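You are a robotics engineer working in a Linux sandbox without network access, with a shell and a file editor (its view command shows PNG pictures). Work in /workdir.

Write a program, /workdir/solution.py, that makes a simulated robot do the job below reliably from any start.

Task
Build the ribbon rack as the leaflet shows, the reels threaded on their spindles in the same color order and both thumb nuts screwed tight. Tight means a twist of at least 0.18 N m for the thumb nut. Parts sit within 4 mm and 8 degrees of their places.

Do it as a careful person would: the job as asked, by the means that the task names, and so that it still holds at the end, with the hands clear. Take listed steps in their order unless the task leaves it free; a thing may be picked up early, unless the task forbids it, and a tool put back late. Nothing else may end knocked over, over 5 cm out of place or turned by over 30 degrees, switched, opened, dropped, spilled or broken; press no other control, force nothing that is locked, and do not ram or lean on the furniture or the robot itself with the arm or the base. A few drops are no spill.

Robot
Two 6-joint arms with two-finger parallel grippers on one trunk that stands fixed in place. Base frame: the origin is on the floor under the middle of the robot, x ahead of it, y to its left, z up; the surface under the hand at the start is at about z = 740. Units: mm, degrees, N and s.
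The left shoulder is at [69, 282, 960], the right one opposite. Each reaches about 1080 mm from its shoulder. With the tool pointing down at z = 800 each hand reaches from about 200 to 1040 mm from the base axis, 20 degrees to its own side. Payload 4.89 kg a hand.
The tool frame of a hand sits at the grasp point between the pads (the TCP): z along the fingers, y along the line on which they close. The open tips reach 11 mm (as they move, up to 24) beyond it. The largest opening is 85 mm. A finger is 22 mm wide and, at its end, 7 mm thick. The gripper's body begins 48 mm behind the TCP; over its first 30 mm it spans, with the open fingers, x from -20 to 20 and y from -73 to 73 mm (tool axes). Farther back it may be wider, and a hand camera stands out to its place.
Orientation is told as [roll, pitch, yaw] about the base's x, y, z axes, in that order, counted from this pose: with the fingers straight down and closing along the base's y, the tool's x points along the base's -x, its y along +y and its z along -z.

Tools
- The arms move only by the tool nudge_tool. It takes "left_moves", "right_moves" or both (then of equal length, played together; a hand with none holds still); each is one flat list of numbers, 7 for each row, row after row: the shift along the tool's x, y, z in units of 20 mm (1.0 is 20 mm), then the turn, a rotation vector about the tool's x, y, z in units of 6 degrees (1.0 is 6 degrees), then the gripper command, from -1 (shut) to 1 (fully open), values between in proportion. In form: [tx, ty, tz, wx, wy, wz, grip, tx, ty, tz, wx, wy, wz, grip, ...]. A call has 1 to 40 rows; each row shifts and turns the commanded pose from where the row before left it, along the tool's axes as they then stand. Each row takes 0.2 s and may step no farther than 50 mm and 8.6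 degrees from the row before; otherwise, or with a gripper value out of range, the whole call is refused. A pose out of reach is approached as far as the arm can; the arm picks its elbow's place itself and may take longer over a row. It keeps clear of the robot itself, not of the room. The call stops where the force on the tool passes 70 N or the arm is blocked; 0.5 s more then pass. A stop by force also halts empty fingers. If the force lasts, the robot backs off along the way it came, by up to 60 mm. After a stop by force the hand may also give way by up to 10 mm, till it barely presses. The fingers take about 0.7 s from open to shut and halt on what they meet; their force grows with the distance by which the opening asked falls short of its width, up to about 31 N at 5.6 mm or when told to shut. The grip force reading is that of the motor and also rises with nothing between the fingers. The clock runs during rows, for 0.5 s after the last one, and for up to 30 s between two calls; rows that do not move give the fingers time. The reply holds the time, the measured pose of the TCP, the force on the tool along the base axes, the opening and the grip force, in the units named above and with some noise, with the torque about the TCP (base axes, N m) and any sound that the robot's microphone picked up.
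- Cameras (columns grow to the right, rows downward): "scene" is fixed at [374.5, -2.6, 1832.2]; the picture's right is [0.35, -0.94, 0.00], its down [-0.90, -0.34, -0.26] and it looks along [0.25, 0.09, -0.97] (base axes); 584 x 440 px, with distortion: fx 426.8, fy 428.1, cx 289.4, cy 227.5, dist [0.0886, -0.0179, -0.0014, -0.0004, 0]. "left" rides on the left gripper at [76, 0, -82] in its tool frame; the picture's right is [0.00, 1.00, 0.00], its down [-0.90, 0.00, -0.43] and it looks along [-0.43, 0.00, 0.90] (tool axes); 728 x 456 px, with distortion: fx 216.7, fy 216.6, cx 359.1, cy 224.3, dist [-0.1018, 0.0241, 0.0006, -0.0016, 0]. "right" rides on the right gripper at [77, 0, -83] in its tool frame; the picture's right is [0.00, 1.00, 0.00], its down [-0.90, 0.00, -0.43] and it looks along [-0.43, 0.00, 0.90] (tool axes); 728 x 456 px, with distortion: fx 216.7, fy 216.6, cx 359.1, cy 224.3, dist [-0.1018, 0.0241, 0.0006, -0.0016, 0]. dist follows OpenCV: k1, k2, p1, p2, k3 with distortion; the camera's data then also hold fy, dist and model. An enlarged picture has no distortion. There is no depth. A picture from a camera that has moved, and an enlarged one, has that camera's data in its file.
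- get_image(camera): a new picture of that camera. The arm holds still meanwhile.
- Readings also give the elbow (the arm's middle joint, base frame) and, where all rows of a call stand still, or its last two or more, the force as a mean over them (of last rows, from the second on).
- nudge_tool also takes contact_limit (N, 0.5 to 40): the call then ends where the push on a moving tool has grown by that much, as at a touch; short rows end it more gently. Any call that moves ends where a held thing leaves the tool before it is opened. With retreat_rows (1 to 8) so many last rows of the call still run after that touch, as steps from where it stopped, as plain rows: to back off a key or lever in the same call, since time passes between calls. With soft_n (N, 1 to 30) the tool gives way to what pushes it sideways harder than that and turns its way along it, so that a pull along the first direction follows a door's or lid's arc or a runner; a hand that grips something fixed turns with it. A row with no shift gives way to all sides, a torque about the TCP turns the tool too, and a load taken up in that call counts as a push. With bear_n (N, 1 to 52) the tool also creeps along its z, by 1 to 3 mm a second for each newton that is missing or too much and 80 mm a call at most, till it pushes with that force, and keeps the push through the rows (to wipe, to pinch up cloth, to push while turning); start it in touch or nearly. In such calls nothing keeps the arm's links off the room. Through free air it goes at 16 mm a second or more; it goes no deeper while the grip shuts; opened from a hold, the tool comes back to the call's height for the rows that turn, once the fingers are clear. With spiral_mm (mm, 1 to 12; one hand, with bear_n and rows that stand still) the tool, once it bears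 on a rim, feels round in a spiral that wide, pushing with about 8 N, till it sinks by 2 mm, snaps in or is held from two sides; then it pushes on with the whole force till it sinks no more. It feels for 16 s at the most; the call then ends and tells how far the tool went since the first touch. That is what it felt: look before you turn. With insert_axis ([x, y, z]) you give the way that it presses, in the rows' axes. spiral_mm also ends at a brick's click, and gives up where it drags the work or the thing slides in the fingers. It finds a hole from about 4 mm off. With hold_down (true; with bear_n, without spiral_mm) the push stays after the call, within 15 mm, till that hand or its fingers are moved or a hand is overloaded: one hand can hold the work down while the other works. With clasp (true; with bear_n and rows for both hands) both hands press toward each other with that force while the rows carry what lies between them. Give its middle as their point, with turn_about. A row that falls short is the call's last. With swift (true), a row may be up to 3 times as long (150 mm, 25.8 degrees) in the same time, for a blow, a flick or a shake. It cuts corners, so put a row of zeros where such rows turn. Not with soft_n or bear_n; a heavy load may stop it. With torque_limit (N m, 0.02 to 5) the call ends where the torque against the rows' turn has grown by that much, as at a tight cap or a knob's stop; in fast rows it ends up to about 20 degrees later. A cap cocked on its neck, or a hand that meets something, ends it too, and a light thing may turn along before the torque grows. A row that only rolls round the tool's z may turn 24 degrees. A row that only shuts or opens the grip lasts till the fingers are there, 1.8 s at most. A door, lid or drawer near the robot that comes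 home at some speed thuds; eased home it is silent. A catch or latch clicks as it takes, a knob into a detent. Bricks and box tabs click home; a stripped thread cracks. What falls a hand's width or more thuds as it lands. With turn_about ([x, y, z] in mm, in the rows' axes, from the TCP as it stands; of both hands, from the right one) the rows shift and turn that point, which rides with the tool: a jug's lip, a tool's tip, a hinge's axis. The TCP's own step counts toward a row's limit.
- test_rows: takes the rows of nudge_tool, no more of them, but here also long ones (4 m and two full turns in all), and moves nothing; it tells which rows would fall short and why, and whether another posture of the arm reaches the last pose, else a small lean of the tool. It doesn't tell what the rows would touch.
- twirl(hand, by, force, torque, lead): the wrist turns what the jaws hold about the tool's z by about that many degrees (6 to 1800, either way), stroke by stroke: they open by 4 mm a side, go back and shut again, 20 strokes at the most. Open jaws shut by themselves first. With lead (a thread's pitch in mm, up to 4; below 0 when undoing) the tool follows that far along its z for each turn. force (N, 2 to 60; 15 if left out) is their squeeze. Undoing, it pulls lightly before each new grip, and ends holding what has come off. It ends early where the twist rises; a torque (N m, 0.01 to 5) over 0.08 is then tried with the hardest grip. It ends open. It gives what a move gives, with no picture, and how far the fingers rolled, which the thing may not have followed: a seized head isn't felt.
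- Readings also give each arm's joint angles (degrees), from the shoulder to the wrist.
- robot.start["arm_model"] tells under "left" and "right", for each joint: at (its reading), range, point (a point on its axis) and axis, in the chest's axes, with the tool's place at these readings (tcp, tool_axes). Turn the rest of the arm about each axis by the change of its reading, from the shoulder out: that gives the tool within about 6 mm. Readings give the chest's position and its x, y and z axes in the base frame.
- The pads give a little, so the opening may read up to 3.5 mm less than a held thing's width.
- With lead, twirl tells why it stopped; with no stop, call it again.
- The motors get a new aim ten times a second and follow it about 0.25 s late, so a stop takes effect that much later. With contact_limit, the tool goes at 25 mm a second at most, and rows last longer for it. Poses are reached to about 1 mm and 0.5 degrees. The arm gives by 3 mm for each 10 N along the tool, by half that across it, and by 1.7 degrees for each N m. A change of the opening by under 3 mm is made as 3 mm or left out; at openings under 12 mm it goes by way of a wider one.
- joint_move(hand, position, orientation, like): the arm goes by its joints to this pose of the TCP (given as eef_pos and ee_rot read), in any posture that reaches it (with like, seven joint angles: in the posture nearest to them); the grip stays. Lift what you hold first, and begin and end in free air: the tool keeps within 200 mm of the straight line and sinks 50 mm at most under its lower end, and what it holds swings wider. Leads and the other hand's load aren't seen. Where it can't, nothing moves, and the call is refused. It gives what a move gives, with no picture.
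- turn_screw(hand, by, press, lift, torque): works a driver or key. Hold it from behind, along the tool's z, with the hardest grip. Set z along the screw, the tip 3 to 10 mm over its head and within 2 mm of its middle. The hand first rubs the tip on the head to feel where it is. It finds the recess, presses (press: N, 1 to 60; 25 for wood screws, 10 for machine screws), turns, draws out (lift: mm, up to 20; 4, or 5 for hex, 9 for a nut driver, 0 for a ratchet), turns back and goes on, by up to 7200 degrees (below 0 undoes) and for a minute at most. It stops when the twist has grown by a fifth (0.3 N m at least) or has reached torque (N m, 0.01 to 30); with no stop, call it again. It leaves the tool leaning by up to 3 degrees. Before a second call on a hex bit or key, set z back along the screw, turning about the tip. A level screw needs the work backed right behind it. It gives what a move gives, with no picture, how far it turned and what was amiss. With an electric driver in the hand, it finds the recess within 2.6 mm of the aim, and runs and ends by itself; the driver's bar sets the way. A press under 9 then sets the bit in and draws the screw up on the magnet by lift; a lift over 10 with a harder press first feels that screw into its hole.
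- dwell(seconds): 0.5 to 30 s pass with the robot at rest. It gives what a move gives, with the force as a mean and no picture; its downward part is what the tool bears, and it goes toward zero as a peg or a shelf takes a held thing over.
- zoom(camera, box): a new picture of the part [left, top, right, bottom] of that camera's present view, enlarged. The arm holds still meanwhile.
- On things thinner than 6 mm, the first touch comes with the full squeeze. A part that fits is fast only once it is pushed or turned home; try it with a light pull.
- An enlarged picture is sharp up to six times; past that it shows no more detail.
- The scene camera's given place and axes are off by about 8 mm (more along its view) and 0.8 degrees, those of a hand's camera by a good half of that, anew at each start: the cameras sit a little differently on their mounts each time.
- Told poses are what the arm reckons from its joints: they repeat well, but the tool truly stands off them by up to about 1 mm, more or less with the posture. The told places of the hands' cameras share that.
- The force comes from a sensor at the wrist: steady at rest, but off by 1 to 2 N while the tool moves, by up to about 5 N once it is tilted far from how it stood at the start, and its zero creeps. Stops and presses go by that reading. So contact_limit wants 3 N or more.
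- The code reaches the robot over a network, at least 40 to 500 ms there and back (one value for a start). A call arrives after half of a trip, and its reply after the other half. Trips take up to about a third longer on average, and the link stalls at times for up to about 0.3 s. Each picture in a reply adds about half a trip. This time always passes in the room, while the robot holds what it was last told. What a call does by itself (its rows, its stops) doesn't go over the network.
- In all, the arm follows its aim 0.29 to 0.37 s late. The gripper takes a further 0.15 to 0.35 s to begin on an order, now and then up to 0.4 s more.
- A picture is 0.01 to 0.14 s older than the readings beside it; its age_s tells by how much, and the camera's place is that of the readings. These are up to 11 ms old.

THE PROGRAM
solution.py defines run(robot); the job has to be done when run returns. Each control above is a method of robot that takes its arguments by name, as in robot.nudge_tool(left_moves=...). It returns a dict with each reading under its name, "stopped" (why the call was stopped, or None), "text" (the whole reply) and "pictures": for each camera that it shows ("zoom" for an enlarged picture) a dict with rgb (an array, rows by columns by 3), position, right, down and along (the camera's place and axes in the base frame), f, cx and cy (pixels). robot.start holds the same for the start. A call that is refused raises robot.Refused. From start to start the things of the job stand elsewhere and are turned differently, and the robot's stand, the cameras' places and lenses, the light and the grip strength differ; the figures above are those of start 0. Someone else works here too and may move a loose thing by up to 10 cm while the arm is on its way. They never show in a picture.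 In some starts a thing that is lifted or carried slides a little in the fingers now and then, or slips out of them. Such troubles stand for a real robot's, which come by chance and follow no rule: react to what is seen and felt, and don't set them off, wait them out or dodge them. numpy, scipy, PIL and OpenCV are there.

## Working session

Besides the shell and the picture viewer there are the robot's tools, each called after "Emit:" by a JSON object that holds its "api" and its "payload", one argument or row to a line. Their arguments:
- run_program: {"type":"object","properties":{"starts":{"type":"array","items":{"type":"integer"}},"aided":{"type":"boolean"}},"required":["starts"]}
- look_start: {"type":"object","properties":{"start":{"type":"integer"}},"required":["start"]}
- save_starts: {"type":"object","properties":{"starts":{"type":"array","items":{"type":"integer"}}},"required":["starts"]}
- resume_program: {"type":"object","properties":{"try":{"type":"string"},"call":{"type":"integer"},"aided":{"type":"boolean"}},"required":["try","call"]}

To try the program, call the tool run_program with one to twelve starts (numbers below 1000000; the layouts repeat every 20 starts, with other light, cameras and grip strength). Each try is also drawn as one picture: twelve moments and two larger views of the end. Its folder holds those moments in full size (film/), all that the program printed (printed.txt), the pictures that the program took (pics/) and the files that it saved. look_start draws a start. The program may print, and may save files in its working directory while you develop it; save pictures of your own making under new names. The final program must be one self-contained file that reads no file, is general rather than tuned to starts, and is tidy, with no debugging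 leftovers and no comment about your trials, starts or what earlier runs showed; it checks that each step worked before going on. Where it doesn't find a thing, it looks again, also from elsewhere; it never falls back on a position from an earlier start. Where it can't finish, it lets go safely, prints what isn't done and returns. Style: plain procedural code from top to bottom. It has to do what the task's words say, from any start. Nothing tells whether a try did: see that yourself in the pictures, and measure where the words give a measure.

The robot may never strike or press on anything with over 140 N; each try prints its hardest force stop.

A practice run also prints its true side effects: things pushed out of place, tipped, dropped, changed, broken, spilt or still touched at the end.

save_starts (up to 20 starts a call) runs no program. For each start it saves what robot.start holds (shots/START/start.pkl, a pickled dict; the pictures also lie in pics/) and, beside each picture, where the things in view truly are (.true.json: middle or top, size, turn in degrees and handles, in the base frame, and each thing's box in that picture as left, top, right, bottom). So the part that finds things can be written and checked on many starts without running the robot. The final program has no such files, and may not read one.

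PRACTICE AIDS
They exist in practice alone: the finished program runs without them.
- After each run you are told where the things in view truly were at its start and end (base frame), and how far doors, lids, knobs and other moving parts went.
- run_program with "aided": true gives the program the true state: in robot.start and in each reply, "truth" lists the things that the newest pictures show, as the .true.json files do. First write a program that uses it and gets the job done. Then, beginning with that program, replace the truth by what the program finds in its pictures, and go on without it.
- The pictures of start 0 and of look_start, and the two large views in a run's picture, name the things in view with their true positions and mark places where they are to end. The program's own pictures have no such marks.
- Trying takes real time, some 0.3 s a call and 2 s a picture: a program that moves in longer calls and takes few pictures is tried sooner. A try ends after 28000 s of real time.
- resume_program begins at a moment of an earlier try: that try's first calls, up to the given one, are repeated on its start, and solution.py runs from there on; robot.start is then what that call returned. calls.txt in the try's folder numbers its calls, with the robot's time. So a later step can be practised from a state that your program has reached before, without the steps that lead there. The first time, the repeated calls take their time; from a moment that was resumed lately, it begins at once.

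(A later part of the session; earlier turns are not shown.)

```bash
cd /workdir && ls && wc -l src/*.py && cat src/70_steps.py
```

```text
__pycache__
build.sh
dev.py
e1.py
e40.py
e41.py
e42.py
e43.py
e44.py
e45.py
e46.py
e47.py
e48.py
e49.py
e50.py
e51.py
e52.py
e53.py
e54.py
e55.py
e56.py
ed.py
final1.py
jobs20.pkl
lg.sh
mont.py
nutlog.py
nutstat.py
pics
runs
sheet.py
shots
slips.py
sm.py
sm.sh
solution.py
src
src_bak_1224_1830
src_bak_1224_2100
src_bak_1224_2300
src_bak_1225_0025
src_final1
start0
t1.py
t10.py
t11.py
t12.py
t13.py
t14.py
t15.py
t2.py
t20.py
t21.py
t22.py
t23.py
t24.py
t25.py
t3.py
t4.py
t405.py
t5.py
t6.py
t7.py
t8.py
t8b.py
t9.py
t_cal.py
t_in.py
t_spot.py
tr.py
tsp.pkl
tsp.py
tsp2.py
v
    10 src/00_head.py
    59 src/10_geometry.py
   124 src/20_shapes.py
    73 src/25_design.py
   196 src/30_vision.py
    71 src/35_search.py
   233 src/40_motion.py
   457 src/50_survey.py
   257 src/60_handling.py
   355 src/70_steps.py
    64 src/90_run.py
   144 src/dbg.py
    12 src/x_gather.py
    47 src/x_lib.py
  2102 total


# ---------------------------------------------------------------- the leaflet's steps

def grips_for(hand, kind, roll, places, yaws):
    """Grips (cost, pose) on a part that let the hand bring it to its place, the upright ones at the least cost."""
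    pitches = (0,) if kind == "nut" and not roll else (0, -8, 8, -16, 16, -24, 24)
    grips = [(abs(pitch) / 3, grip_pose(kind, roll, yaw, pitch, end))
             for yaw in yaws for pitch in pitches for end in ((1, -1) if roll else (1,))]
    return [(cost, grip) for cost, grip in grips if roll or gets_to(hand, places, grip)]


def passing_place(giver, grips):
    """A pose of the giver's part at which the other hand can take it, and that hand's grip."""
    taker, part, options = OTHER[giver], world["held"][giver], []
    for ahead, yaw, (cost, grip) in product((-120, -190), range(0, 360, 15), grips):
        pose = frame(world["base"][:3, 3] + (ahead, 0, 185), (0, 0, yaw)) @ spin(x=-part["roll"] / 2)
        tools = {giver: pose @ inverse(part["grip"]), taker: pose @ grip}
        if all(reachable(hand, tool) and SIGN[hand] * tool[1, 2] < -0.45 for hand, tool in tools.items()):
            cost += sum(wrist_roll(hand, tool) / 60 + 4 * SIGN[hand] * tool[1, 2] - 3 * min(tool[2, 0], 0)
                        for hand, tool in tools.items())
            options.append((cost - ahead / 100, pose, grip))
    for _, pose, grip in sorted(options, key=lambda option: option[0])[:40]:
        if (can_follow(giver, *route(giver, pose @ inverse(part["grip"]), world["mat"] + 160))
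                and can_follow(taker, *route(taker, pose @ grip @ shift(z=-95), world["mat"] + 200), pose @ grip)):
            return pose, grip
    raise Setback(f"the {part['kind']} cannot be passed to the {taker} hand")


def hand_over(giver, places):
    """Passes a part that is held by its flank or its underside to the other hand, which grips it by its top."""
    taker, part = OTHER[giver], world["held"][giver]
    kind = part["kind"]
    yaws = (90, 270) if kind == "nut" else (0, 180)
    if SIGN[giver] * world["aim"][giver][1, 3] < 150:
        park(giver)
    park(taker)
    pose, grip = passing_place(giver, grips_for(taker, kind, 0, places, yaws) or grips_for(taker, kind, 0, [], yaws))
    carry(giver, pose)
    world["opening"][taker] = GRIPS[kind][0][1] + 8
    travel(taker, pose @ grip @ shift(z=-85), world["mat"] + 200, step=30)
    goal = line_up(giver, pose, 4, both=True) @ grip
    world["way out"][taker] = goal @ shift(z=-75)
    move(taker, goal @ shift(z=-60), step=15)
    if feel(taker, goal, 6) > 3:
        raise Setback(f"the {taker} hand does not get round the {kind}")
    grasp(taker, part, 0, grip)
    del world["way out"][taker]
    let_go(giver, 90)
    park(giver)
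    return taker


def handiest(point, place):
    """The hand on the point's side, unless it has to stretch farther to bring a thing from there to the place."""
    poses = [hand_pose(spot + (0, 0, 60)) for spot in (point, place[:3, 3])]
    return min(HANDS, key=lambda hand: max(700, *(stretch(hand, pose) for pose in poses)) - SIGN[hand] * point[1] / 20)


def fetch(kind, place):
    """Has a hand hold such a part by its top, in a way that lets it reach the place. Returns the hand."""
    places = [world["base"] @ place @ turn for turn in ways_of(kind)]
    hand = next((hand for hand in HANDS if world["held"][hand]), None)
    if not hand:
        hand, thing = locate(kind, None, lambda point: handiest(point, places[0]))
        if thing["pose"][2, 1] < -0.7:
            thing["pose"] = thing["pose"] @ spin(z=180)
        roll = max(GRIPS[kind], key=lambda roll: (thing["pose"] @ spin(x=roll))[2, 2])
        yaws = range(0, 360, 15) if kind == "nut" else (0, 180)
        pick(hand, thing, grips_for(hand, kind, roll, places, yaws) or grips_for(hand, kind, roll, [], yaws), roll)
    if world["held"][hand]["roll"]:
        return hand_over(hand, places)
    if kind == "hoop" or world["held"][hand]["setbacks"]:
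        gauge(hand)
    return hand


def sight_part(hand, kind, place, spread, reels, blockers):
    """Looks from two sides at a part that should be at this place in the rack. Returns it as a thing."""
    pose = world["base"] @ place
    part = {"kind": kind, "reels": reels, "views": [], "spread": np.array(spread)}
    hull = np.vstack([apply(where, hull_points(shape)) for shape, where in pieces(kind, pose, reels)])
    outward = np.sign(place[1, 3]) if abs(place[1, 3]) > 20 else 0
    for pitch, across in ((5, 50 * outward), (-20, -25 * outward)):
        point = pose[:3, 3] + across * world["base"][:3, 1]
        look = viewpoint(hand, point, 175, yaw_of(world["base"]), pitch, 0 if world["held"][hand] else 8)
        travel(hand, look, world["mat"] + 145, step=30)
        part["views"].append(close_up(hand, hull, 8))
    fits = [(doubt, fit_held(part["views"], part, shift(z=rise * spread[2]) @ pose, loose * part["spread"], 3 * loose,
                             blockers + held_parts(hand)))
            for rise, loose, doubt in ((0, 1, 0), (2.7, 1, 0.04), (0, 2.5, 0.08))]
    _, (share, pose, reels, _) = max(fits, key=lambda trial: trial[1][0] - trial[0])
    return dict(part, pose=pose, reels=reels, score=share, misfit=None)


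def remeasure(hand, side, kind):
    """The pose in the base's frame that a side has now, as the side itself or its stud shows it."""
    _, place, _ = world["built"][f"{side} side"]
    blockers = [(shape, pose) for shape, pose in rack_parts() if shape is not SHAPES["side"]]
    part = sight_part(hand, kind, place, (1, 0.6, 0.2, 0.5, 0.1, 0.4), {}, blockers)
    if part["score"] < 0.45:
        raise Setback(f"the {side} side is not seen in its place")
    return inverse(world["base"]) @ part["pose"]


def sits(part, place):
    """Whether a part is at this place in the rack, well within what the task allows."""
    seat = world["base"] @ place
    return (np.linalg.norm(middle_of(part) - middle_of(dict(part, pose=seat))) < 3.2
            and np.linalg.norm(turn_of(inverse(seat) @ part["pose"])) < 6)


def sign_off(hand, name, kind, place, reels, least=0.6):
    """Checks that a part just put in sits in its place, and notes it as built; if not, takes it up again."""
    part = sight_part(hand, kind, place, (1.2, 0.8, 1.5, 1.5, 1.2, 0.7), reels, rack_parts())
    # An outline that is found well below the place is that of the part underneath.
    if part["score"] < least or (part["pose"] - world["base"] @ place)[2, 3] < -3:
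        world["things"].append(dict(part, views=[], score=1.0))
        raise Setback(f"the {name} is not seen in its place")
    if not sits(part, place):
        find_base(hand)
    if not sits(part, place):
        pick(hand, part, grips_for(hand, kind, 0, [], (0, 180)))
        raise Setback(f"the {name} does not sit in its place")
    world["built"][name] = (kind, place, part["reels"])


def landed(name):
    """Whether a part that left the fingers over its place sits there, though that try failed."""
    hand, *part = world["offered"].pop(name, [None])
    if not hand or world["held"][hand]:
        return False
    find_base(hand)
    sign_off(hand, name, *part, least=0.76)
    return True


def fit_bar(name, kind, place, hover):
    """Puts a side, a keeper strip or the hoop in its place."""
    if landed(name):
        return
    hand = fetch(kind, place)
    world["offered"][name] = (hand, kind, place, {})
    find_base(hand)
    if kind == "side":
        measure_held(hand)
    if kind == "keeper":
        place = remeasure(hand, name.split()[0], "side") @ KEEPER_PLACE
    seat = facing(hand, world["base"] @ place, EITHER_WAY)
    carry(hand, shift(z=hover + 12) @ seat)
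    insert(hand, seat, hover)
    let_go(hand, 60)
    sign_off(hand, name, kind, place, {})


def fit_side(side):
    fit_bar(f"{side} side", "side", SIDE_PLACES[side], 22)


def fit_keeper(side):
    fit_bar(f"{side} keeper", "keeper", SIDE_PLACES[side] @ KEEPER_PLACE, 23)


def fit_hoop():
    fit_bar("hoop", "hoop", HOOP_PLACE, 27)


def threading_place(grip):
    """Where to hold the spindle for a reel in this grip, and the right hand's pose to look at it from."""
    pitch = np.degrees(np.arcsin(-inverse(grip)[0, 2]))
    for yaw in (60, 80, 100, 45):
        station = frame(world["base"][:3, 3] + (-110, 50, 173 - 4 * pitch), (0, 0, yaw))
        poses = [station @ OUTWARD @ shift(*spot) @ inverse(grip)
                 for spot in ((50 - 1.5 * pitch, -85, 155), (0, 0, 135), (0, 0, 40))]
        if can_follow("right", *poses):
            return station, poses[0]
    raise Setback("the right hand cannot bring the reel to the spindle")


def hold_out(end, grip):
    """Holds this end (1 or -1) of the spindle out to the right hand, and measures it with both cameras.

    Returns the frame in its middle whose z runs out along that end, and the right hand's pose."""
    station, lookout = threading_place(grip)
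    level = station @ spin(z=0 if end < 0 else 180)
    travel("right", lookout, world["mat"] + 130, step=35)
    return line_up("left", level, 3, both=True) @ inverse(level) @ station @ OUTWARD, lookout


def push_reel_on(tip, goal):
    """Pushes the reel in the right hand over the spindle's tip and along it; it may leave the fingers on the way."""
    try:
        if feel("right", tip, 6, 2) or feel("right", goal, 7, 4) > 1.5:
            raise Setback("the reel does not go onto the spindle")
    except Setback:
        if world["held"]["right"]:
            raise


def thread_reel(colour, end, x):
    """Threads a reel onto this end of the spindle in the left hand, to so far from the spindle's middle."""
    spindle = world["held"]["left"]
    if not world["held"]["right"]:
        _, thing = locate("reel", colour, lambda point: "right")
        pick("right", thing, [((15 - pitch) / 8, grip_pose("reel", 0, yaw, pitch))
                              for yaw in range(0, 360, 15) for pitch in (15, 7, 0, -10)])
    reel = world["held"]["right"]
    axis, lookout = hold_out(end, reel["grip"])
    move("right", axis @ shift(z=125) @ inverse(reel["grip"]), step=20)
    now = measure_held("right")
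    if reel["misfit"] and min(reel["misfit"], key=reel["misfit"].get) != colour:
        move("right", lookout, step=25)
        put_down("right")
        raise Setback(f"the reel in the hand is not {colour}")
    bias = world["aim"]["right"] @ reel["grip"] @ inverse(now)
    clear, near, *goals = [bias @ axis @ shift(z=z) @ inverse(reel["grip"]) for z in (125, 113, 95, x + 11)]
    world["way out"]["right"] = clear
    move("right", near, step=10)
    push_reel_on(*goals)
    world["held"]["right"] = None
    spindle["reels"][colour] = end * x
    set_opening("right", 72)
    move("right", clear, lookout, step=25)
    del world["way out"]["right"]
    measure_held("left", both=True)
    move("right", hand_pose(lookout[:3, 3] + (0, -60, 0)))
    if spindle["seen"][colour] < 0.6:
        del spindle["reels"][colour]
        raise Setback(f"the {colour} reel did not stay on the spindle")


def push_home(colours, end):
    """Pushes the two reels on this end of the spindle up to its collar, with the right hand's fingertips."""
    tips = shift(z=3) @ hand_pose((0, 0, 0), 0, 15) @ shift(z=-tip_depth(32))
    world["opening"]["right"] = 32
    axis, lookout = hold_out(end, inverse(tips))
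    clear, near, beyond = [axis @ shift(z=z) @ tips for z in (110, 82, 48)]
    move("right", clear, near, step=20)
    world["way out"]["right"] = clear
    if feel("right", beyond, 4, 1.6) > 13:
        raise Setback("the reels do not go up to the collar")
    world["held"]["left"]["reels"].update(zip(colours, (25 * end, 47 * end)))
    move("right", clear, lookout, step=25)
    del world["way out"]["right"]
    move("right", hand_pose(lookout[:3, 3] + (0, -60, 0)))


def fit_spindle(row):
    """Takes a spindle by its collar in the left hand, threads its four reels and lays it in the sides' slots."""
    name = f"{row} spindle"
    left_outer, left_inner, right_inner, right_outer = COLOUR_ORDER[row]
    if landed(name):
        return
    if not world["held"]["left"]:
        _, thing = locate("spindle", None, lambda point: "left")
        pick("left", thing, [(0, grip_pose("spindle", 0, yaw, 0)) for yaw in (0, 180)])
        carry("left", facing("left", frame(world["base"][:3, 3] + (-110, 250, 113)), EITHER_WAY))
    for end, colours in ((1, (left_inner, left_outer)), (-1, (right_inner, right_outer))):
        for colour, x in zip(colours, (32, 54)):
            if colour not in threaded():
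                thread_reel(colour, end, x)
        if not world["held"]["right"]:
            push_home(colours, end)
    spindle = world["held"]["left"]
    world["offered"][name] = ("left", "spindle", SPINDLE_PLACES[row], spindle["reels"])
    find_base("left", 90)
    place = world["base"] @ SPINDLE_PLACES[row]
    seat = next((place @ spin(x=lean) for lean in range(0, -40, -4)
                 if gets_to("left", [shift(z=12) @ place @ spin(x=lean)], inverse(spindle["grip"]))), place)
    carry("left", shift(z=62) @ seat)
    insert("left", seat, 54, (0.7, 0.9, 2.5))
    let_go("left", 70)
    sign_off("left", name, "spindle", SPINDLE_PLACES[row], spindle["reels"])


def roll_nut(hand, centre, roll):
    """Turns the held nut about its centre, bearing lightly on it, till the wrist has this roll."""
    turn = roll - arm_state(hand, world["aim"][hand])[3]
    yaws = 8 * np.sign(turn) * np.arange(abs(turn) // 8 + 1)
    play(hand, [about(centre, (0, 0, yaw)) @ world["aim"][hand] for yaw in yaws], bear_n=3)


def start_nut(side):
    """Sets a thumb nut on the side's stud, turns it back till it sinks onto it, and on till its thread has taken."""
    hand = fetch("nut", SIDE_PLACES[side] @ NUT_PLACE)
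    find_base(hand)
    place = frame((remeasure(hand, side, "stud") @ NUT_PLACE)[:3, 3])
    seat = facing(hand, world["base"] @ place, ANY_WAY)
    carry(hand, shift(z=26) @ seat)
    world["started"][side] = (hand, place)
    pose = line_up(hand, shift(z=15) @ seat, (0.7, 0.7, 1.5))
    start = read_pose(hand)
    if lower(hand, pose, shift(z=6) @ seat, 3) > 2.5:
        feel_round(hand, 2.5)
    centre = (pose + read_pose(hand) - start)[:3, 3]
    roll_nut(hand, centre, 135)
    # The nut may creep in the pads as it turns, so the camera tells how far it has sunk.
    if (measure_held(hand) - seat)[2, 3] > 8.5:
        raise Setback("the nut does not sink onto the stud")
    world["held"][hand] = None
    roll_nut(hand, centre, -135)
    set_opening(hand, 35)


def sight_nut(side):
    """Checks that there is a nut on the side's stud. Returns how far over its seat it is."""
    hand, place = world["started"][side]
    nut = sight_part(hand, "nut", place, (1.5, 1.5, 1.2, 1.5, 1.5, 0), {}, rack_parts())
    if nut["score"] < 0.72:
        del world["started"][side]
        raise Setback(f"the {side} nut is not on the stud")
    x, y, height = (inverse(world["base"]) @ nut["pose"] - place)[:3, 3]
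    world["started"][side] = (hand, shift(x, y) @ place)
    return height


def fit_nut(side):
    """Screws a thumb nut down on the side's keeper strip, till the wrist feels it tight."""
    if side in world["started"] and not any(world["held"].values()):
        sight_nut(side)
    else:
        start_nut(side)
    hand, place = world["started"][side]
    spot = apply(world["base"] @ place @ grip_pose("nut", 0, 0, 0), (0, 0, -2))
    if np.linalg.norm(world["aim"][hand][:3, 3] - spot) > 15:
        around = hand_pose(spot, arm_state(hand, hand_pose(spot))[0])
        world["opening"][hand] = 38
        travel(hand, shift(z=25) @ around, world["mat"] + 145)
        feel(hand, around, 6)
    for _ in range(5):
        aim = world["aim"][hand]
        move(hand, hand_pose((*aim[:2, 3], spot[2]), yaw_of(aim @ spin(y=180))))
        report = command("twirl", hand=hand, by=1800, torque=TIGHTENING, lead=1.0)["text"]
        world["aim"][hand], world["opening"][hand] = read_pose(hand), max(read_gap(hand), 38)
        if "stopped" in report:
            break
    set_opening(hand, world["opening"][hand])
    move(hand, shift(z=45) @ world["aim"][hand], step=15)
    if sight_nut(side) > 3 or "torque asked for" not in report:
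        raise Setback(f"the {side} nut is not tight")
    world["built"][f"{side} nut"] = ("nut", place, {})


def prepare():
    """Finds the base, calibrates both cameras on it and surveys the table."""
    base = spot_base()
    world["fence"] = base[1, 3] - ELBOW_ROOM
    for hand in ("right", "left"):
        park(OTHER[hand])
        world["base"] = base = calibrate(hand, base)
        world["mat"] = base[2, 3] - 22
        colour = colour_at(take_picture(hand), base, np.vstack([circle(r, -22)[8:29] for r in (125, 137, 150)]))
        world["mat colour"][hand] = np.log(colour + 5)
        for spot in FIRST_SPOTS[hand]:
            survey(hand, spot, STANCES, as_delivered=True)
```

```bash
cd /workdir && cat src/00_head.py src/25_design.py src/40_motion.py src/60_handling.py src/90_run.py
```

```text
"""Builds the ribbon rack of the leaflet: sides, two loaded spindles, keeper strips, thumb nuts, guide hoop.

Lengths are in mm, angles in degrees, forces in N; poses are 4x4 matrices in the robot's base frame.
"""
from itertools import product

import cv2
import numpy as np
from scipy.optimize import least_squares, linear_sum_assignment
from scipy.spatial.transform import Rotation

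# The leaflet: the colours on each spindle from left to right.
COLOUR_ORDER = {"back": ("blue", "purple", "pink", "black"), "front": ("red", "orange", "yellow", "green")}

# Each ribbon's red, green and blue as shares of its reel's white.
RIBBONS = {"blue": (0.28, 0.48, 0.88), "purple": (0.51, 0.34, 0.77), "pink": (0.98, 0.64, 0.82),
           "black": (0.22, 0.22, 0.23), "red": (0.82, 0.26, 0.29), "orange": (0.96, 0.58, 0.23),
           "yellow": (0.98, 0.88, 0.29), "green": (0.31, 0.66, 0.39)}

# Places in the base's frame, and in a side's frame.
SIDE_PLACES = {"left": shift(13.5, 69, 54), "right": shift(13.5, -69, 54)}
SPINDLE_PLACES = {"back": frame((49.5, 0, 34.5), (0, 0, 90)), "front": frame((-22.5, 0, 34.5), (0, 0, 90))}
HOOP_PLACE = frame((-72.5, 0, 32), (0, 0, 90))
KEEPER_PLACE = shift(z=9)
NUT_PLACE = shift(z=23)
RACK_HEIGHT = 58

# The turn from a spindle's frame to that of a reel before its -x end.
OUTWARD = spin(y=-90)

# The turns after which a long part and a round one look the same.
EITHER_WAY = [np.eye(4), spin(z=180)]
ANY_WAY = [spin(z=yaw) for yaw in range(0, 360, 15)]

# How a part is gripped, by the turn about its x that the hand comes from (0: from its top):
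# its width, the opening that goes round it, and where the fingertips go.
GRIPS = {"side": {0: (16, 30, (0, 0, -32)), -90: (72, 83, (48, -6, -36))},
         "keeper": {0: (16, 25, (0, 0, -8)), -90: (15.5, 26, (39, -6, -7.7)), 180: (16, 26, (26, 0, -1.5))},
         "hoop": {0: (6, 20, (0, 0, -8)), -90: (6, 20, (31, -2.5, 0))},
         "nut": {0: (26, 35, (0, 0, -9)), -90: (26, 35, (0, -5, -4.7)), 180: (26, 35, (0, 0, -1.5))},
         "reel": {0: (56, 67, (0, 0, -16)), -90: (56, 67, (0, -9, -11))},
         "spindle": {0: (18, 30, (0, 0, -12))}}

# Where else along a long part the fingers can hold it.
SPARE_SPOTS = {"side": (-48, -20, 20, 48), "keeper": range(-48, 49, 16), "hoop": range(-30, 31, 15),
               "spindle": (-45, -27, 0, 27, 45)}

# How a part may rest, the usual way first: its attitude, the height over the mat at which its outline is
# sought, the band of heights that this outline spans, and the turns to try.
ALL_ROUND, HALF_ROUND, COARSELY = range(0, 360, 4), range(0, 180, 4), range(0, 360, 30)
STANCES = {
    "reel": [(np.eye(4), 22, 1.5, [0]), (shift(y=-11) @ spin(x=90), 28, 30, range(0, 180, 8)),
             (spin(x=28), 32, 20, COARSELY)],
    "nut": [(np.eye(4), 14, 1.5, [0]), (shift(z=-9.4) @ spin(x=180), 9.4, 1.5, [0]),
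            (shift(y=-7) @ spin(x=90), 13, 15, range(0, 360, 12)), (spin(x=35), 12, 20, COARSELY)],
    "side": [(np.eye(4), 72, 1.5, HALF_ROUND), (shift(0, -36, -8) @ spin(x=90), 16, 1.5, ALL_ROUND)],
    "spindle": [(np.eye(4), 17, 1.5, range(0, 180, 2)), (np.eye(4), 9, 1.5, range(0, 180, 2))],
    "hoop": [(np.eye(4), 50, 1.5, range(0, 180, 3)), (shift(y=-25) @ spin(x=90), 3, 1.5, ALL_ROUND)],
    "keeper": [(np.eye(4), 15.5, 1.5, HALF_ROUND), (shift(0, -8, -8) @ spin(x=90), 16, 1.5, ALL_ROUND),
               (shift(z=-9) @ spin(x=180), 9, 1.5, HALF_ROUND)],
}

# How unsure the shifts and turns of a resting part are, if it is level, if it leans and if it leans steeply.
LEVEL, LEANING, STEEP = (3, 3, 0.4, 0.3, 0.3, 2), (3, 3, 4, 6, 5, 2), (6, 6, 9, 20, 20, 6)

# The holders that the sides, the spindles and the hoop come in, in these parts' frames.
HOLDERS = {"side": make_shape([((-42, -15, -72), (42, 15, -59))]),
           "spindle": make_shape([((s * 49, -14, -17), (s * 61, 14, 3)) for s in (-1, 1)]),
           "hoop": make_shape([((-63, -11, -50), (63, 11, -33))])}

# The twist (N m) to which the thumb nuts are screwed down, and how many setbacks in a row end the job.
TIGHTENING = 0.25
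PATIENCE = 10

# The rough height of the mat on the table; it is measured once the base is found.
MAT_HEIGHT = 748.0

# How far to the right of the base's middle a forearm may go without nearing the wall.
ELBOW_ROOM = 570

# Where to look for parts, from the base's middle: at first with each hand, and then for a part that is missing.
FIRST_SPOTS = {"right": [(-90, 0), (-90, -200), (-90, -400), (110, -310)], "left": [(-90, 200), (-90, 380)]}
SEARCH_SPOTS = [(x, y) for x in (-90, -200, 110) for y in (-400, -200, 0, 200, 400)] + [(0, 520)]


# ---------------------------------------------------------------- the robot

HANDS = ("left", "right")
OTHER = {"left": "right", "right": "left"}
SIGN = {"left": 1, "right": -1}
world = {}


class Setback(Exception):
    """A step went wrong and can be tried again; the weight tells how much patience that costs."""

    def __init__(self, message, weight=1):
        super().__init__(message)
        self.weight = weight


def command(name, **arguments):
    """Calls one of the robot's controls and keeps its readings."""
    try:
        reply = getattr(world["robot"], name)(**arguments)
    except world["robot"].Refused as refusal:
        raise Setback(f"{name} was refused: {refusal}")
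    if "left_eef_pos" in reply:
        world["reading"] = reply
    return reply


def read_pose(hand):
    pose = frame(world["reading"][hand + "_eef_pos"])
    pose[:3, :3] = Rotation.from_euler("xyz", world["reading"][hand + "_ee_rot"], degrees=True).as_matrix()
    return pose @ spin(y=180)


def read_gap(hand):
    return world["reading"][hand + "_finger_gap"]


def arm_state(hand, pose):
    """For a tool pose: the arm's heading, its forearm's end from the shoulder, the tool's lean and its roll."""
    wrist = apply(pose, (0, 0, -242)) - world["shoulder"][hand]
    heading = np.arctan2(wrist[1], wrist[0]) + SIGN[hand] * np.arcsin(min(1, 134 / np.hypot(*wrist[:2])))
    normal = np.array([-np.sin(heading), np.cos(heading), 0])
    forearm = wrist - 100 * unit(np.cross(pose[:3, 2], normal))
    lean = turned_onto((0, 0, -1), pose[:3, 2])
    roll = (yaw_of(inverse(lean) @ pose @ spin(y=180)) - np.degrees(heading) + 180) % 360 - 180
    return np.degrees(heading), forearm - normal * (forearm @ normal), turn_of(lean), roll


def stretch(hand, pose):
    return np.linalg.norm(arm_state(hand, pose)[1])


def wrist_roll(hand, pose):
    return abs(arm_state(hand, pose)[3])


def reachable(hand, *poses):
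    """Whether the arm gets to all these poses, with its wrist bent and its forearm clear of the wall on the right."""
    for pose in poses:
        heading, forearm, _, roll = arm_state(hand, pose)
        if not (230 < np.linalg.norm(forearm) < 808 and abs(roll) < 160 and abs((spin(z=-heading) @ pose)[1, 2]) < 0.94
                and world["shoulder"][hand][1] + forearm[1] > world["fence"]):
            return False
    return True


def between(hand, start, end, step, turn, ease):
    """Poses along a straight line; the wrist rolls the way round that its joint allows."""
    (heading0, _, lean0, roll0), (heading1, _, lean1, roll1) = arm_state(hand, start), arm_state(hand, end)

    def pose_at(k):
        yaw = (1 - k) * (heading0 + roll0) + k * (heading1 + roll1)
        return frame((1 - k) * start[:3, 3] + k * end[:3, 3], (1 - k) * lean0 + k * lean1) @ hand_pose((0, 0, 0), yaw)

    swing = max(np.linalg.norm(turn_of(inverse(pose_at(k)) @ pose_at(k + 0.02))) for k in (0, 0.5, 0.98)) / 0.02
    ramp = 2 if ease else 0
    count = int(np.ceil(max(distance(start, end) / step, swing / turn, 1) - 1e-6)) + ramp
    speeds = np.minimum(np.minimum(np.arange(count), np.arange(count)[::-1]) + 1, ramp + 1)
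    return [pose_at(k) for k in np.cumsum(speeds) / speeds.sum()]


def lose(hand):
    """Notes that the hand's part has fallen, and where to look for it first."""
    part, world["held"][hand] = world["held"][hand], None
    below = (read_pose(hand) @ part["grip"])[:2, 3] - part["pose"][:2, 3]
    world["things"].append(dict(part, pose=shift(*below) @ part["pose"], views=[], score=1.0))
    world["fallen"] = [middle_of(world["things"][-1])]
    raise Setback(f"the {part['kind']} slipped out of the {hand} hand")


def lag(hand):
    """How far the hand is from its commanded pose, with a degree counted as 3 mm."""
    error = inverse(world["aim"][hand]) @ read_pose(hand)
    return max(np.linalg.norm(error[:3, 3]), 3 * np.linalg.norm(turn_of(error)))


def rows_for(hand, poses):
    """The rows that lead from the hand's commanded pose through these poses."""
    steps = [inverse(before) @ after for before, after in zip([world["aim"][hand], *poses], poses)]
    grip = world["opening"][hand] / 42.5 - 1
    return {hand + "_moves": [float(x) for step in steps for x in (*step[:3, 3] / 20, *turn_of(step) / 6, grip)]}


def path(hand, waypoints, step, turn, ease):
    """Poses along straight lines from the hand's commanded pose through the waypoints."""
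    return [pose for start, end in zip([world["aim"][hand], *waypoints], waypoints)
            for pose in between(hand, start, end, step, turn, ease)]


def can_follow(hand, *waypoints):
    """Whether the robot reckons that the hand could go through these poses."""
    rows = rows_for(hand, path(hand, waypoints, 150, 20, ease=False))
    return "fall short" not in command("test_rows", **rows)["text"]


def play(hand, poses, **options):
    """Sends the hand through these poses, one a row. Returns why it was stopped, or None."""
    for first in range(0, len(poses), 40):
        batch = poses[first:first + 40]
        reply = command("nudge_tool", **rows_for(hand, batch), **options)
        stopped, world["aim"][hand] = reply["stopped"], batch[-1]
        if "out of reach" in reply["text"] and lag(hand) > 5:
            stopped = "it is out of reach"
        if stopped or "bear_n" in options:
            # A touch or a push changes the commanded position, but not the commanded attitude.
            world["aim"][hand] = frame((read_pose(hand) - batch[-1])[:3, 3]) @ batch[-1]
            if not options or lag(hand) > 5:
                world["aim"][hand] = read_pose(hand)
        for holder, part in world["held"].items():
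            if part and read_gap(holder) < max(part["gap"] - 5, part["gap"] / 3):
                lose(holder)
        if stopped:
            return stopped
    return None


def move(hand, *waypoints, step=40.0, turn=8.2, slack=5.0):
    """Moves through free air by way of these poses; the rows' drift is made up where it exceeds the slack."""
    stopped = play(hand, path(hand, waypoints, step, turn, ease=True) + [waypoints[-1]])
    if not stopped and lag(hand) > slack:
        force = np.linalg.norm(command("dwell", seconds=1.0)[hand + "_ft_force"])
        short = lag(hand)
        if short > slack and force > 8:
            stopped = "it presses on something"
        elif short > slack:
            world["aim"][hand] = read_pose(hand)
            stopped = "it fell short" if short > 15 else play(hand, path(hand, waypoints[-1:], 10, 4, ease=True))
    if stopped:
        raise Setback(f"the {hand} hand did not get there: {stopped}")


def at_height(hand, pose, z):
    """The pose raised to this height, and drawn toward the shoulder as far as the arm's reach asks."""
    inward = unit((world["shoulder"][hand] - pose[:3, 3]) * [1, 1, 0])
    raised = [frame(k * inward + (0, 0, z - pose[2, 3])) @ pose for k in range(0, 100, 5)]
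    return next((pose for pose in raised if stretch(hand, pose) < 810), raised[0])


def route(hand, goal, height):
    """Waypoints that lead up to this height at least, across, and down to the goal."""
    return [at_height(hand, pose, height) for pose in (world["aim"][hand], goal) if pose[2, 3] < height - 1] + [goal]


def travel(hand, goal, height, step=40.0):
    move(hand, *route(hand, goal, height), step=step, slack=2.5)


def feel(hand, goal, limit, step=4.0):
    """Moves straight to the goal, but stops at a touch. Returns how far it still is from the goal."""
    stopped = play(hand, path(hand, [goal], step, 2, ease=False), contact_limit=limit)
    return max(distance(read_pose(hand), goal), 0.01) if stopped else 0.0


def set_opening(hand, opening):
    world["opening"][hand] = float(np.clip(opening, 0, 85))
    play(hand, [world["aim"][hand]])


# ---------------------------------------------------------------- the hands' cameras

def take_picture(hand, box=None):
    """A view from the hand's camera, enlarged to the box if there is one."""
    if box is None:
        picture = command("get_image", camera=hand)["pictures"][hand]
    else:
        picture = command("zoom", camera=hand, box=[int(x) for x in box])["pictures"]["zoom"]
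    return make_view(hand, picture)


def make_view(hand, picture):
    """A picture with its camera's calibrated pose, and the tool's pose as the camera's place tells it."""
    told = frame(picture["position"])
    told[:3, :3] = Rotation.from_matrix(np.stack([picture[k] for k in ("right", "down", "along")], 1)).as_matrix()
    mounts = world["mounts"][hand]
    mounts.append(inverse(read_pose(hand)) @ told)
    world["mount"][hand] = frame(np.median([m[:3, 3] for m in mounts], 0), np.median([turn_of(m) for m in mounts], 0))
    tool = told @ inverse(world["mount"][hand])
    return {"image": cv2.GaussianBlur(picture["rgb"].astype(np.float32), (0, 0), 0.7),
            "pose": told @ world["correction"][hand], "tool": tool, "hand": hand,
            "f": picture["f"], "fy": picture.get("fy", picture["f"]), "cx": picture["cx"], "cy": picture["cy"],
            "dist": picture.get("dist", np.zeros(5)), "blockers": [(gripper_shape(read_gap(hand)), tool)]}


def close_up(hand, points, margin):
    """An enlarged view that shows these base-frame points and a margin (mm) around them."""
    lens = dict(world["lens"][hand], pose=read_pose(hand) @ world["mount"][hand] @ world["correction"][hand])
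    height, width = lens["image"].shape[:2]
    around = (np.reshape(points, (-1, 1, 3)) + margin * np.vstack([np.eye(3), -np.eye(3)])).reshape(-1, 3)
    pixels = np.clip(project(lens, around), 0, (width, height))
    half = np.array([width, height]) * np.clip((np.ptp(pixels, axis=0) / (width, height)).max(), 1 / 6, 0.8) / 2
    middle = np.clip((pixels.min(0) + pixels.max(0)) / 2, half, (width, height) - half)
    return take_picture(hand, [*(middle - half), *(middle + half)])


def looking_at(point, away, yaw=0.0, pitch=0.0, slant=10.0):
    """The tool pose from which the camera sees the point from that far, at a slant from the tool's direction."""
    turned = hand_pose((0, 0, 0), yaw, pitch)
    sight = np.array([-np.sin(np.radians(slant)), 0, np.cos(np.radians(slant))])
    return frame(point) @ turned @ inverse(frame(world["mount"]["left"][:3, 3] + away * sight))


def begin(robot):
    """Notes what the start tells about the arms and their cameras."""
    world.clear()
    start = robot.start
< truncated lines 311-333 >
...free spot."""
    width, _, (_, y, z) = GRIPS[kind][roll]
    yaws = (0, 180) if kind in SPARE_SPOTS else range(0, 360, 30)
    leans = min(24, 500 / (width + 8)) * np.linspace(-1, 1, 5)
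    grips = []
    for x, yaw, pitch, lean in product(SPARE_SPOTS.get(kind, [0]), yaws, (-20, 0, 20), leans):
        tips = hand_pose((0, 0, (width / 2 + 10) * np.radians(abs(lean))), yaw, pitch) @ spin(x=lean)
        grips.append(((abs(x) + abs(pitch) + 2 * abs(lean)) / 20,
                      frame((x, y, z), (roll, 0, 0)) @ tips @ shift(z=-tip_depth(width))))
    return grips


def fingertips(pose, opening):
    return apply(pose, [(0, side * (opening / 2 + 4), tip_depth(opening)) for side in (-1, 1)])


def choose_grip(hand, thing, grips, opening):
    """Of the grips (cost, pose in the thing's frame) a handy one or None, and the room that the fingers have in it."""
    options, gripper = [(np.inf, None, -np.inf)], gripper_points(opening)
    for cost, grip in grips:
        pose = thing["pose"] @ grip
        if reachable(hand, pose, shift(z=60) @ pose):
            points, tips = apply(pose, gripper), fingertips(pose, opening)
            blocked = sum(np.linalg.norm(tips - tip, axis=1).min() < 12 for tip in world["blocked"])
            room = min(room_at(points, thing), 8) - 3 * blocked
            sunk = world["mat"] + 1 - points[:, 2].min()
            if sunk > 0:
                cost += 8 * over_mat(thing["views"][0], points[points[:, 2] < world["mat"] + 4]) + max(sunk - 8, 0)
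            cost += wrist_roll(hand, pose) / 60 + 6 * abs(pose[2, 1]) - room - 2 * min(room, 0)
            options.append((cost, grip, room))
    return min(options, key=lambda option: option[0])[1:]


def grasp(hand, thing, roll, grip, leeway=0.0):
    """Shuts the fingers on a thing and checks that they hold it; a round thing gets its x along the pads."""
    width, opening, _ = GRIPS[thing["kind"]][roll]
    set_opening(hand, 0)
    if not max(width - 4.5 - leeway, 1.5) < read_gap(hand) < width + 2.5 + leeway:
        set_opening(hand, opening)
        raise Setback(f"the fingers missed the {thing['kind']}")
    if not SHAPES[thing["kind"]]["free"][5]:
        grip = spin(z=-yaw_of(grip @ spin(y=180))) @ grip
    world["held"][hand] = dict(thing, roll=roll, grip=inverse(grip), gap=read_gap(hand), setbacks=0)


def pick(hand, thing, grips, roll=0):
    """Takes a thing that has been examined, and lifts it; one that is hemmed in is only moved to a free spot."""
    kind, shape = thing["kind"], SHAPES[thing["kind"]]
    width, opening, spot = GRIPS[kind][roll]
    thing["score"] -= 0.1
    grip, room = choose_grip(hand, thing, grips, opening)
    hemmed_in = room < -3 and not in_holder(thing) and not on_rim(thing)
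    if hemmed_in:
        grip, _ = choose_grip(hand, thing, spare_grips(kind, roll), opening)
    if grip is None or in_rack(apply(thing["pose"] @ grip, gripper_points(opening)), 5):
        world["tried"].append(middle_of(thing))
        raise Setback(f"the {kind} is out of the {hand} hand's reach")
    up = (thing["pose"] @ spin(x=roll))[:3, 2]
    hull = apply(thing["pose"], hull_points(shape))
    depth = (hull @ up).max() - apply(thing["pose"], spot) @ up
    world["opening"][hand] = min(opening + 20 * (room > 3), 85)
    travel(hand, frame((depth + 24) * up) @ thing["pose"] @ grip, world["mat"] + 135)
    near = close_up(hand, hull, 6)
    blockers = rack_parts() + world["holders"] + pieces(kind, thing["pose"], thing["reels"])[1:]
    pose, _ = fit(thing["views"] + [near], shape, thing["pose"], thing["spread"], 4, blockers)
    if fit([near], shape, pose, (0.7, 0.7, 0.3, 0, 0, 0), 2, blockers)[1] < 0.5:
        raise Setback(f"the {kind} is no longer where it was")
    floor = np.clip(apply(pose, hull_points(shape))[:, 2].min(), world["mat"] - 8, world["mat"])
    sunk = floor + 0.8 - apply(pose @ grip, gripper_points(width))[:, 2].min()
    grip = inverse(pose) @ shift(z=max(sunk, 0)) @ pose @ grip
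    goal = world["aim"][hand] @ inverse(near["tool"]) @ pose @ grip
    world["opening"][hand] = opening
    move(hand, frame((depth + 8) * up) @ goal)
    short = feel(hand, goal, 6)
    if short > max(0.3 * depth, 2.5):
        world["blocked"] += list(fingertips(goal, opening))
        raise Setback(f"the fingers met something on the way to the {kind}")
    if short:
        move(hand, shift(z=1.2) @ world["aim"][hand])
    grasp(hand, dict(thing, pose=pose), roll, inverse(pose) @ read_pose(hand), 8 * hemmed_in)
    forget(thing)
    world.update(blocked=[], tried=[], fallen=[])
    if in_holder(thing):
        world["holders"].append((HOLDERS[kind], pose))
    move(hand, shift(z=30) @ world["aim"][hand], step=12)
    if hemmed_in:
        put_down(hand)
        raise Setback(f"the {kind} was hemmed in")


def fit_held(views, part, pose, spread, reach, blockers):
    """Fits a held part, and the reels that may slide along it. Returns share, pose, reels and their shares."""
    free = np.flatnonzero(SHAPES[part["kind"]]["free"])

    def unpack(q):
        six = np.zeros(6)
        six[free] = q[:len(free)]
        reels = {colour: x + slid for (colour, x), slid in zip(part["reels"].items(), q[len(free):])}
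        return pose @ frame(six[:3], six[3:]), reels

    q, hits = solve(lambda q: [(view, *piece) for view in views for piece in pieces(part["kind"], *unpack(q))],
                    [*spread[free]] + [max(reach / 2, 1.5)] * len(part["reels"]), reach, blockers)
    count = 1 + len(part["reels"])
    shares = {colour: np.concatenate(hits[k::count] + [[0.6]]).mean() for k, colour in enumerate(part["reels"], 1)}
    return (np.concatenate(hits).mean(), *unpack(q), shares)


def measure_held(hand, both=False):
    """Finds how the held part sits in the fingers now, with one camera or both. Returns the part's pose."""
    part = world["held"][hand]
    hull = np.vstack([apply(pose, hull_points(shape)) for shape, pose in held_parts(hand)])
    views = [close_up(camera, hull, 8) for camera in (hand, OTHER[hand])[:1 + both]]
    tool, depth = views[0]["tool"], -GRIPS[part["kind"]][0][2][2]
    trials = [(0, 2, 0.15, 0), (0, 4, 1, 0.04), (0, 9, 3, 0.06)]
    trials += [(slid, 6, 2, 0.08) for slid in (*range(9, depth, 7), -9)]
    best = (0.55, None)
    for slid, reach, loose, doubt in trials[both:]:
        if best[0] < 0.88 - doubt:
            along, sway = 0.6 if part["kind"] == "spindle" else 2.5, 3 if part["kind"] == "hoop" else 0.7
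            give = (along * loose, 1, 2.5 * loose, sway, 3 * loose, 1)
            share, *result = fit_held(views, part, tool @ shift(z=slid) @ part["grip"], in_own_axes(part["grip"], give),
                                      reach, views[0]["blockers"] + held_parts(OTHER[hand]))
            best = max(best, (share - doubt, (loose, *result)), key=lambda trial: trial[0])
    if not best[1]:
        raise Setback(f"the {part['kind']} cannot be made out in the fingers")
    loose, pose, _, part["seen"] = best[1]
    if part["kind"] == "reel":
        part["misfit"] = ribbon_misfit(views, pose)
    if loose >= 1:
        part["grip"] = inverse(tool) @ pose
    return pose


def line_up(hand, target, tolerance, both=False):
    """Brings the held part to the target pose, by what the cameras show. Returns the pose that it has then."""
    part = world["held"][hand]
    hull = hull_points(SHAPES[part["kind"]])
    move(hand, target @ inverse(part["grip"]), step=20, turn=7)
    for attempt in range(4):
        pose = measure_held(hand, both)
        error = apply(target, hull) - apply(pose, hull)
        if attempt == 3 or np.all(np.abs(error) < tolerance):
            return pose
        goal = target @ inverse(pose) @ world["aim"][hand]
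        move(hand, shift(z=3) @ goal, goal, step=10)


def lower(hand, pose, seat, limit=5.0):
    """Lowers the held part from its pose till it rests. Returns how far over the seat it came to rest."""
    start = read_pose(hand)[2, 3]
    drop = pose[2, 3] - seat[2, 3]
    feel(hand, shift(z=-drop - 2.5) @ world["aim"][hand], limit, 1.3)
    return drop - (start - read_pose(hand)[2, 3])


def let_go(hand, rise=45.0):
    """Opens the fingers round the held part and draws them straight back."""
    part, world["held"][hand] = world["held"][hand], None
    set_opening(hand, GRIPS[part["kind"]][part["roll"]][1])
    move(hand, world["aim"][hand] @ shift(z=-rise), step=15)


def feel_round(hand, width):
    """Bears on the rim that the held part has caught on and feels round for the way in. Returns how far it sank."""
    start = read_pose(hand)
    play(hand, [world["aim"][hand]] * 2, bear_n=4, spiral_mm=width, insert_axis=(-start[2, :3]).tolist())
    return start[2, 3] - read_pose(hand)[2, 3]


def insert(hand, seat, hover, tolerance=(0.7, 0.6, 1.5)):
    """Lowers the held part into its seat from so high above it, and feels round for the way in where it catches."""
    for width in (2, 3):
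        high = lower(hand, line_up(hand, shift(z=hover) @ seat, tolerance), seat)
        if high >= 4:
            high -= feel_round(hand, width)
        if high < 4:
            return
        move(hand, shift(z=hover - high + 2) @ world["aim"][hand], step=10)
    raise Setback(f"the {world['held'][hand]['kind']} does not go home")


def carry(hand, target):
    """Carries the held part over the rack to above the target."""
    part = world["held"][hand]
    hang = read_pose(hand)[2, 3] - min(apply(pose, hull_points(shape))[:, 2].min() for shape, pose in held_parts(hand))
    make_room(hand, target[:3, 3])
    travel(hand, target @ inverse(part["grip"]), world["mat"] + 112 + max(hang, 25), step=30)


def ways_of(kind):
    return ANY_WAY if kind in ("nut", "reel") else EITHER_WAY


def facing(hand, place, turns):
    """Of a place's equal attitudes (turns), the one that suits the hand with the part as it is held."""
    grip = inverse(world["held"][hand]["grip"])
    options = [place @ turn for turn in turns if gets_to(hand, [place @ turn], grip)]
    if not options:
        raise Setback(f"the {hand} hand does not reach the place")
    return min(options, key=lambda pose: wrist_roll(hand, pose @ grip))


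def gauge(hand):
    """Measures the held part with both cameras, the other hand's looking at its flank."""
    other = OTHER[hand]
    pose = facing(hand, frame(world["base"][:3, 3] + (-120, 0, 135)), EITHER_WAY)
    carry(hand, pose)
    travel(other, viewpoint(other, pose[:3, 3], 290, 0, 8, 8, (-50 * SIGN[other], 0, 0)), world["mat"] + 200, step=30)
    measure_held(hand, both=True)
    park(other)


def put_down(hand):
    """Lays the held part on a free spot of the mat; one that stood on its rim is tilted, so that it settles flat."""
    part = world["held"][hand]
    attitude = hand_pose((0, 0, 0), 0, 40) @ part["grip"] if on_rim(part) else spin(x=-part["roll"])
    hull = np.vstack([apply(pose, hull_points(shape)) for shape, pose in pieces(part["kind"], attitude, part["reels"])])
    turns = [turn @ attitude for turn in ways_of(part["kind"])]

    def merit(place):
        return (gets_to(hand, [place @ turn for turn in turns], inverse(part["grip"])),
                min(room_at(apply(place, np.vstack([hull, hull / 2])), None), 60))

    places = [frame(world["base"][:3, 3] + (x, SIGN[hand] * y, -22 - hull[:, 2].min()), (0, 0, yaw))
              for x, y, yaw in product(range(-130, 40, 20), range(190, 380, 20), range(0, 180, 30))]
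    rest = facing(hand, max(places, key=merit), turns)
    carry(hand, shift(z=110) @ rest)
    feel(hand, shift(z=-12) @ rest @ inverse(part["grip"]), 5)
    let_go(hand)
    world["things"].append(dict(part, pose=rest, views=[], score=1.0))
    world["offered"].clear()


def lay_flat(hand, thing):
    """Takes a reel or a nut that stands on its rim across that rim, and lays it down, its top up if it can."""
    pose = thing["pose"]
    thing["pose"] = pose @ spin(z=np.degrees(np.arctan2(-pose[2, 0], pose[2, 1])))
    grips = [((pitch + abs(lean)) / 10, spin(z=lean) @ grip_pose(thing["kind"], -90, yaw, pitch))
             for yaw in (90, 270) for pitch in (-25, -12, 0) for lean in range(-24, 25, 12)]
    pick(hand, thing, [(cost + 4 * (thing["kind"] == "nut" and grip[2, 0] < 0), grip) for cost, grip in grips], -90)
    put_down(hand)


# ---------------------------------------------------------------- the job

def back_off():
    """Takes both hands up, clear of the things."""
    for hand in ("right", "left"):
        if not world["held"][hand]:
            set_opening(hand, max(world["opening"][hand], 35))
        if hand in world["way out"]:
            move(hand, world["way out"].pop(hand), step=10)
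        if world["aim"][hand][2, 3] < world["mat"] + 130:
            move(hand, at_height(hand, world["aim"][hand], world["mat"] + 135), step=15)


def persist(step, *arguments):
    """Does a step, and again after each setback while there is headway. Returns the last setback if it fails."""
    failures = []
    while True:
        world["retrying"] = bool(failures)
        try:
            if failures:
                back_off()
            for hand, part in world["held"].items():
                if part and (on_rim(part) or part["setbacks"] == 2 and part["kind"] != "spindle"):
                    put_down(hand)
            return step(*arguments)
        except Setback as setback:
            for part in filter(None, world["held"].values()):
                part["setbacks"] += 1
            failures += [len(threaded())] * setback.weight
            if failures.count(failures[-1]) > PATIENCE:
                return setback


def clear_away():
    """Lays down what the hands still hold, and takes them away from the rack."""
    for hand in ("right", "left"):
        if world["held"][hand]:
            put_down(hand)
        park(hand)


def run(robot):
    """Does the leaflet's steps in their order; where one cannot be done, it lets go and tells what is left."""
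    begin(robot)
    world.update({"mat": MAT_HEIGHT, "mat colour": {}, "things": [], "holders": [], "built": {}, "offered": {},
                  "started": {}, "blocked": [], "tried": [], "fallen": [], "way out": {},
                  "held": {hand: None for hand in HANDS}})
    steps = [("finding the kit", prepare),
             ("the right side", fit_side, "right"), ("the left side", fit_side, "left"),
             ("the back spindle", fit_spindle, "back"), ("the front spindle", fit_spindle, "front"),
             ("the right keeper strip", fit_keeper, "right"), ("the left keeper strip", fit_keeper, "left"),
             ("the right thumb nut", fit_nut, "right"), ("the left thumb nut", fit_nut, "left"),
             ("the guide hoop", fit_hoop)]
    for done, (_, *step) in enumerate(steps):
        setback = persist(*step)
        if setback:
            print(f"Stopped, as {setback}. Not done: {', '.join(name for name, *_ in steps[done:])}.")
            persist(back_off)
            break
    else:
        print("The ribbon rack is built.")
    persist(clear_away)
```

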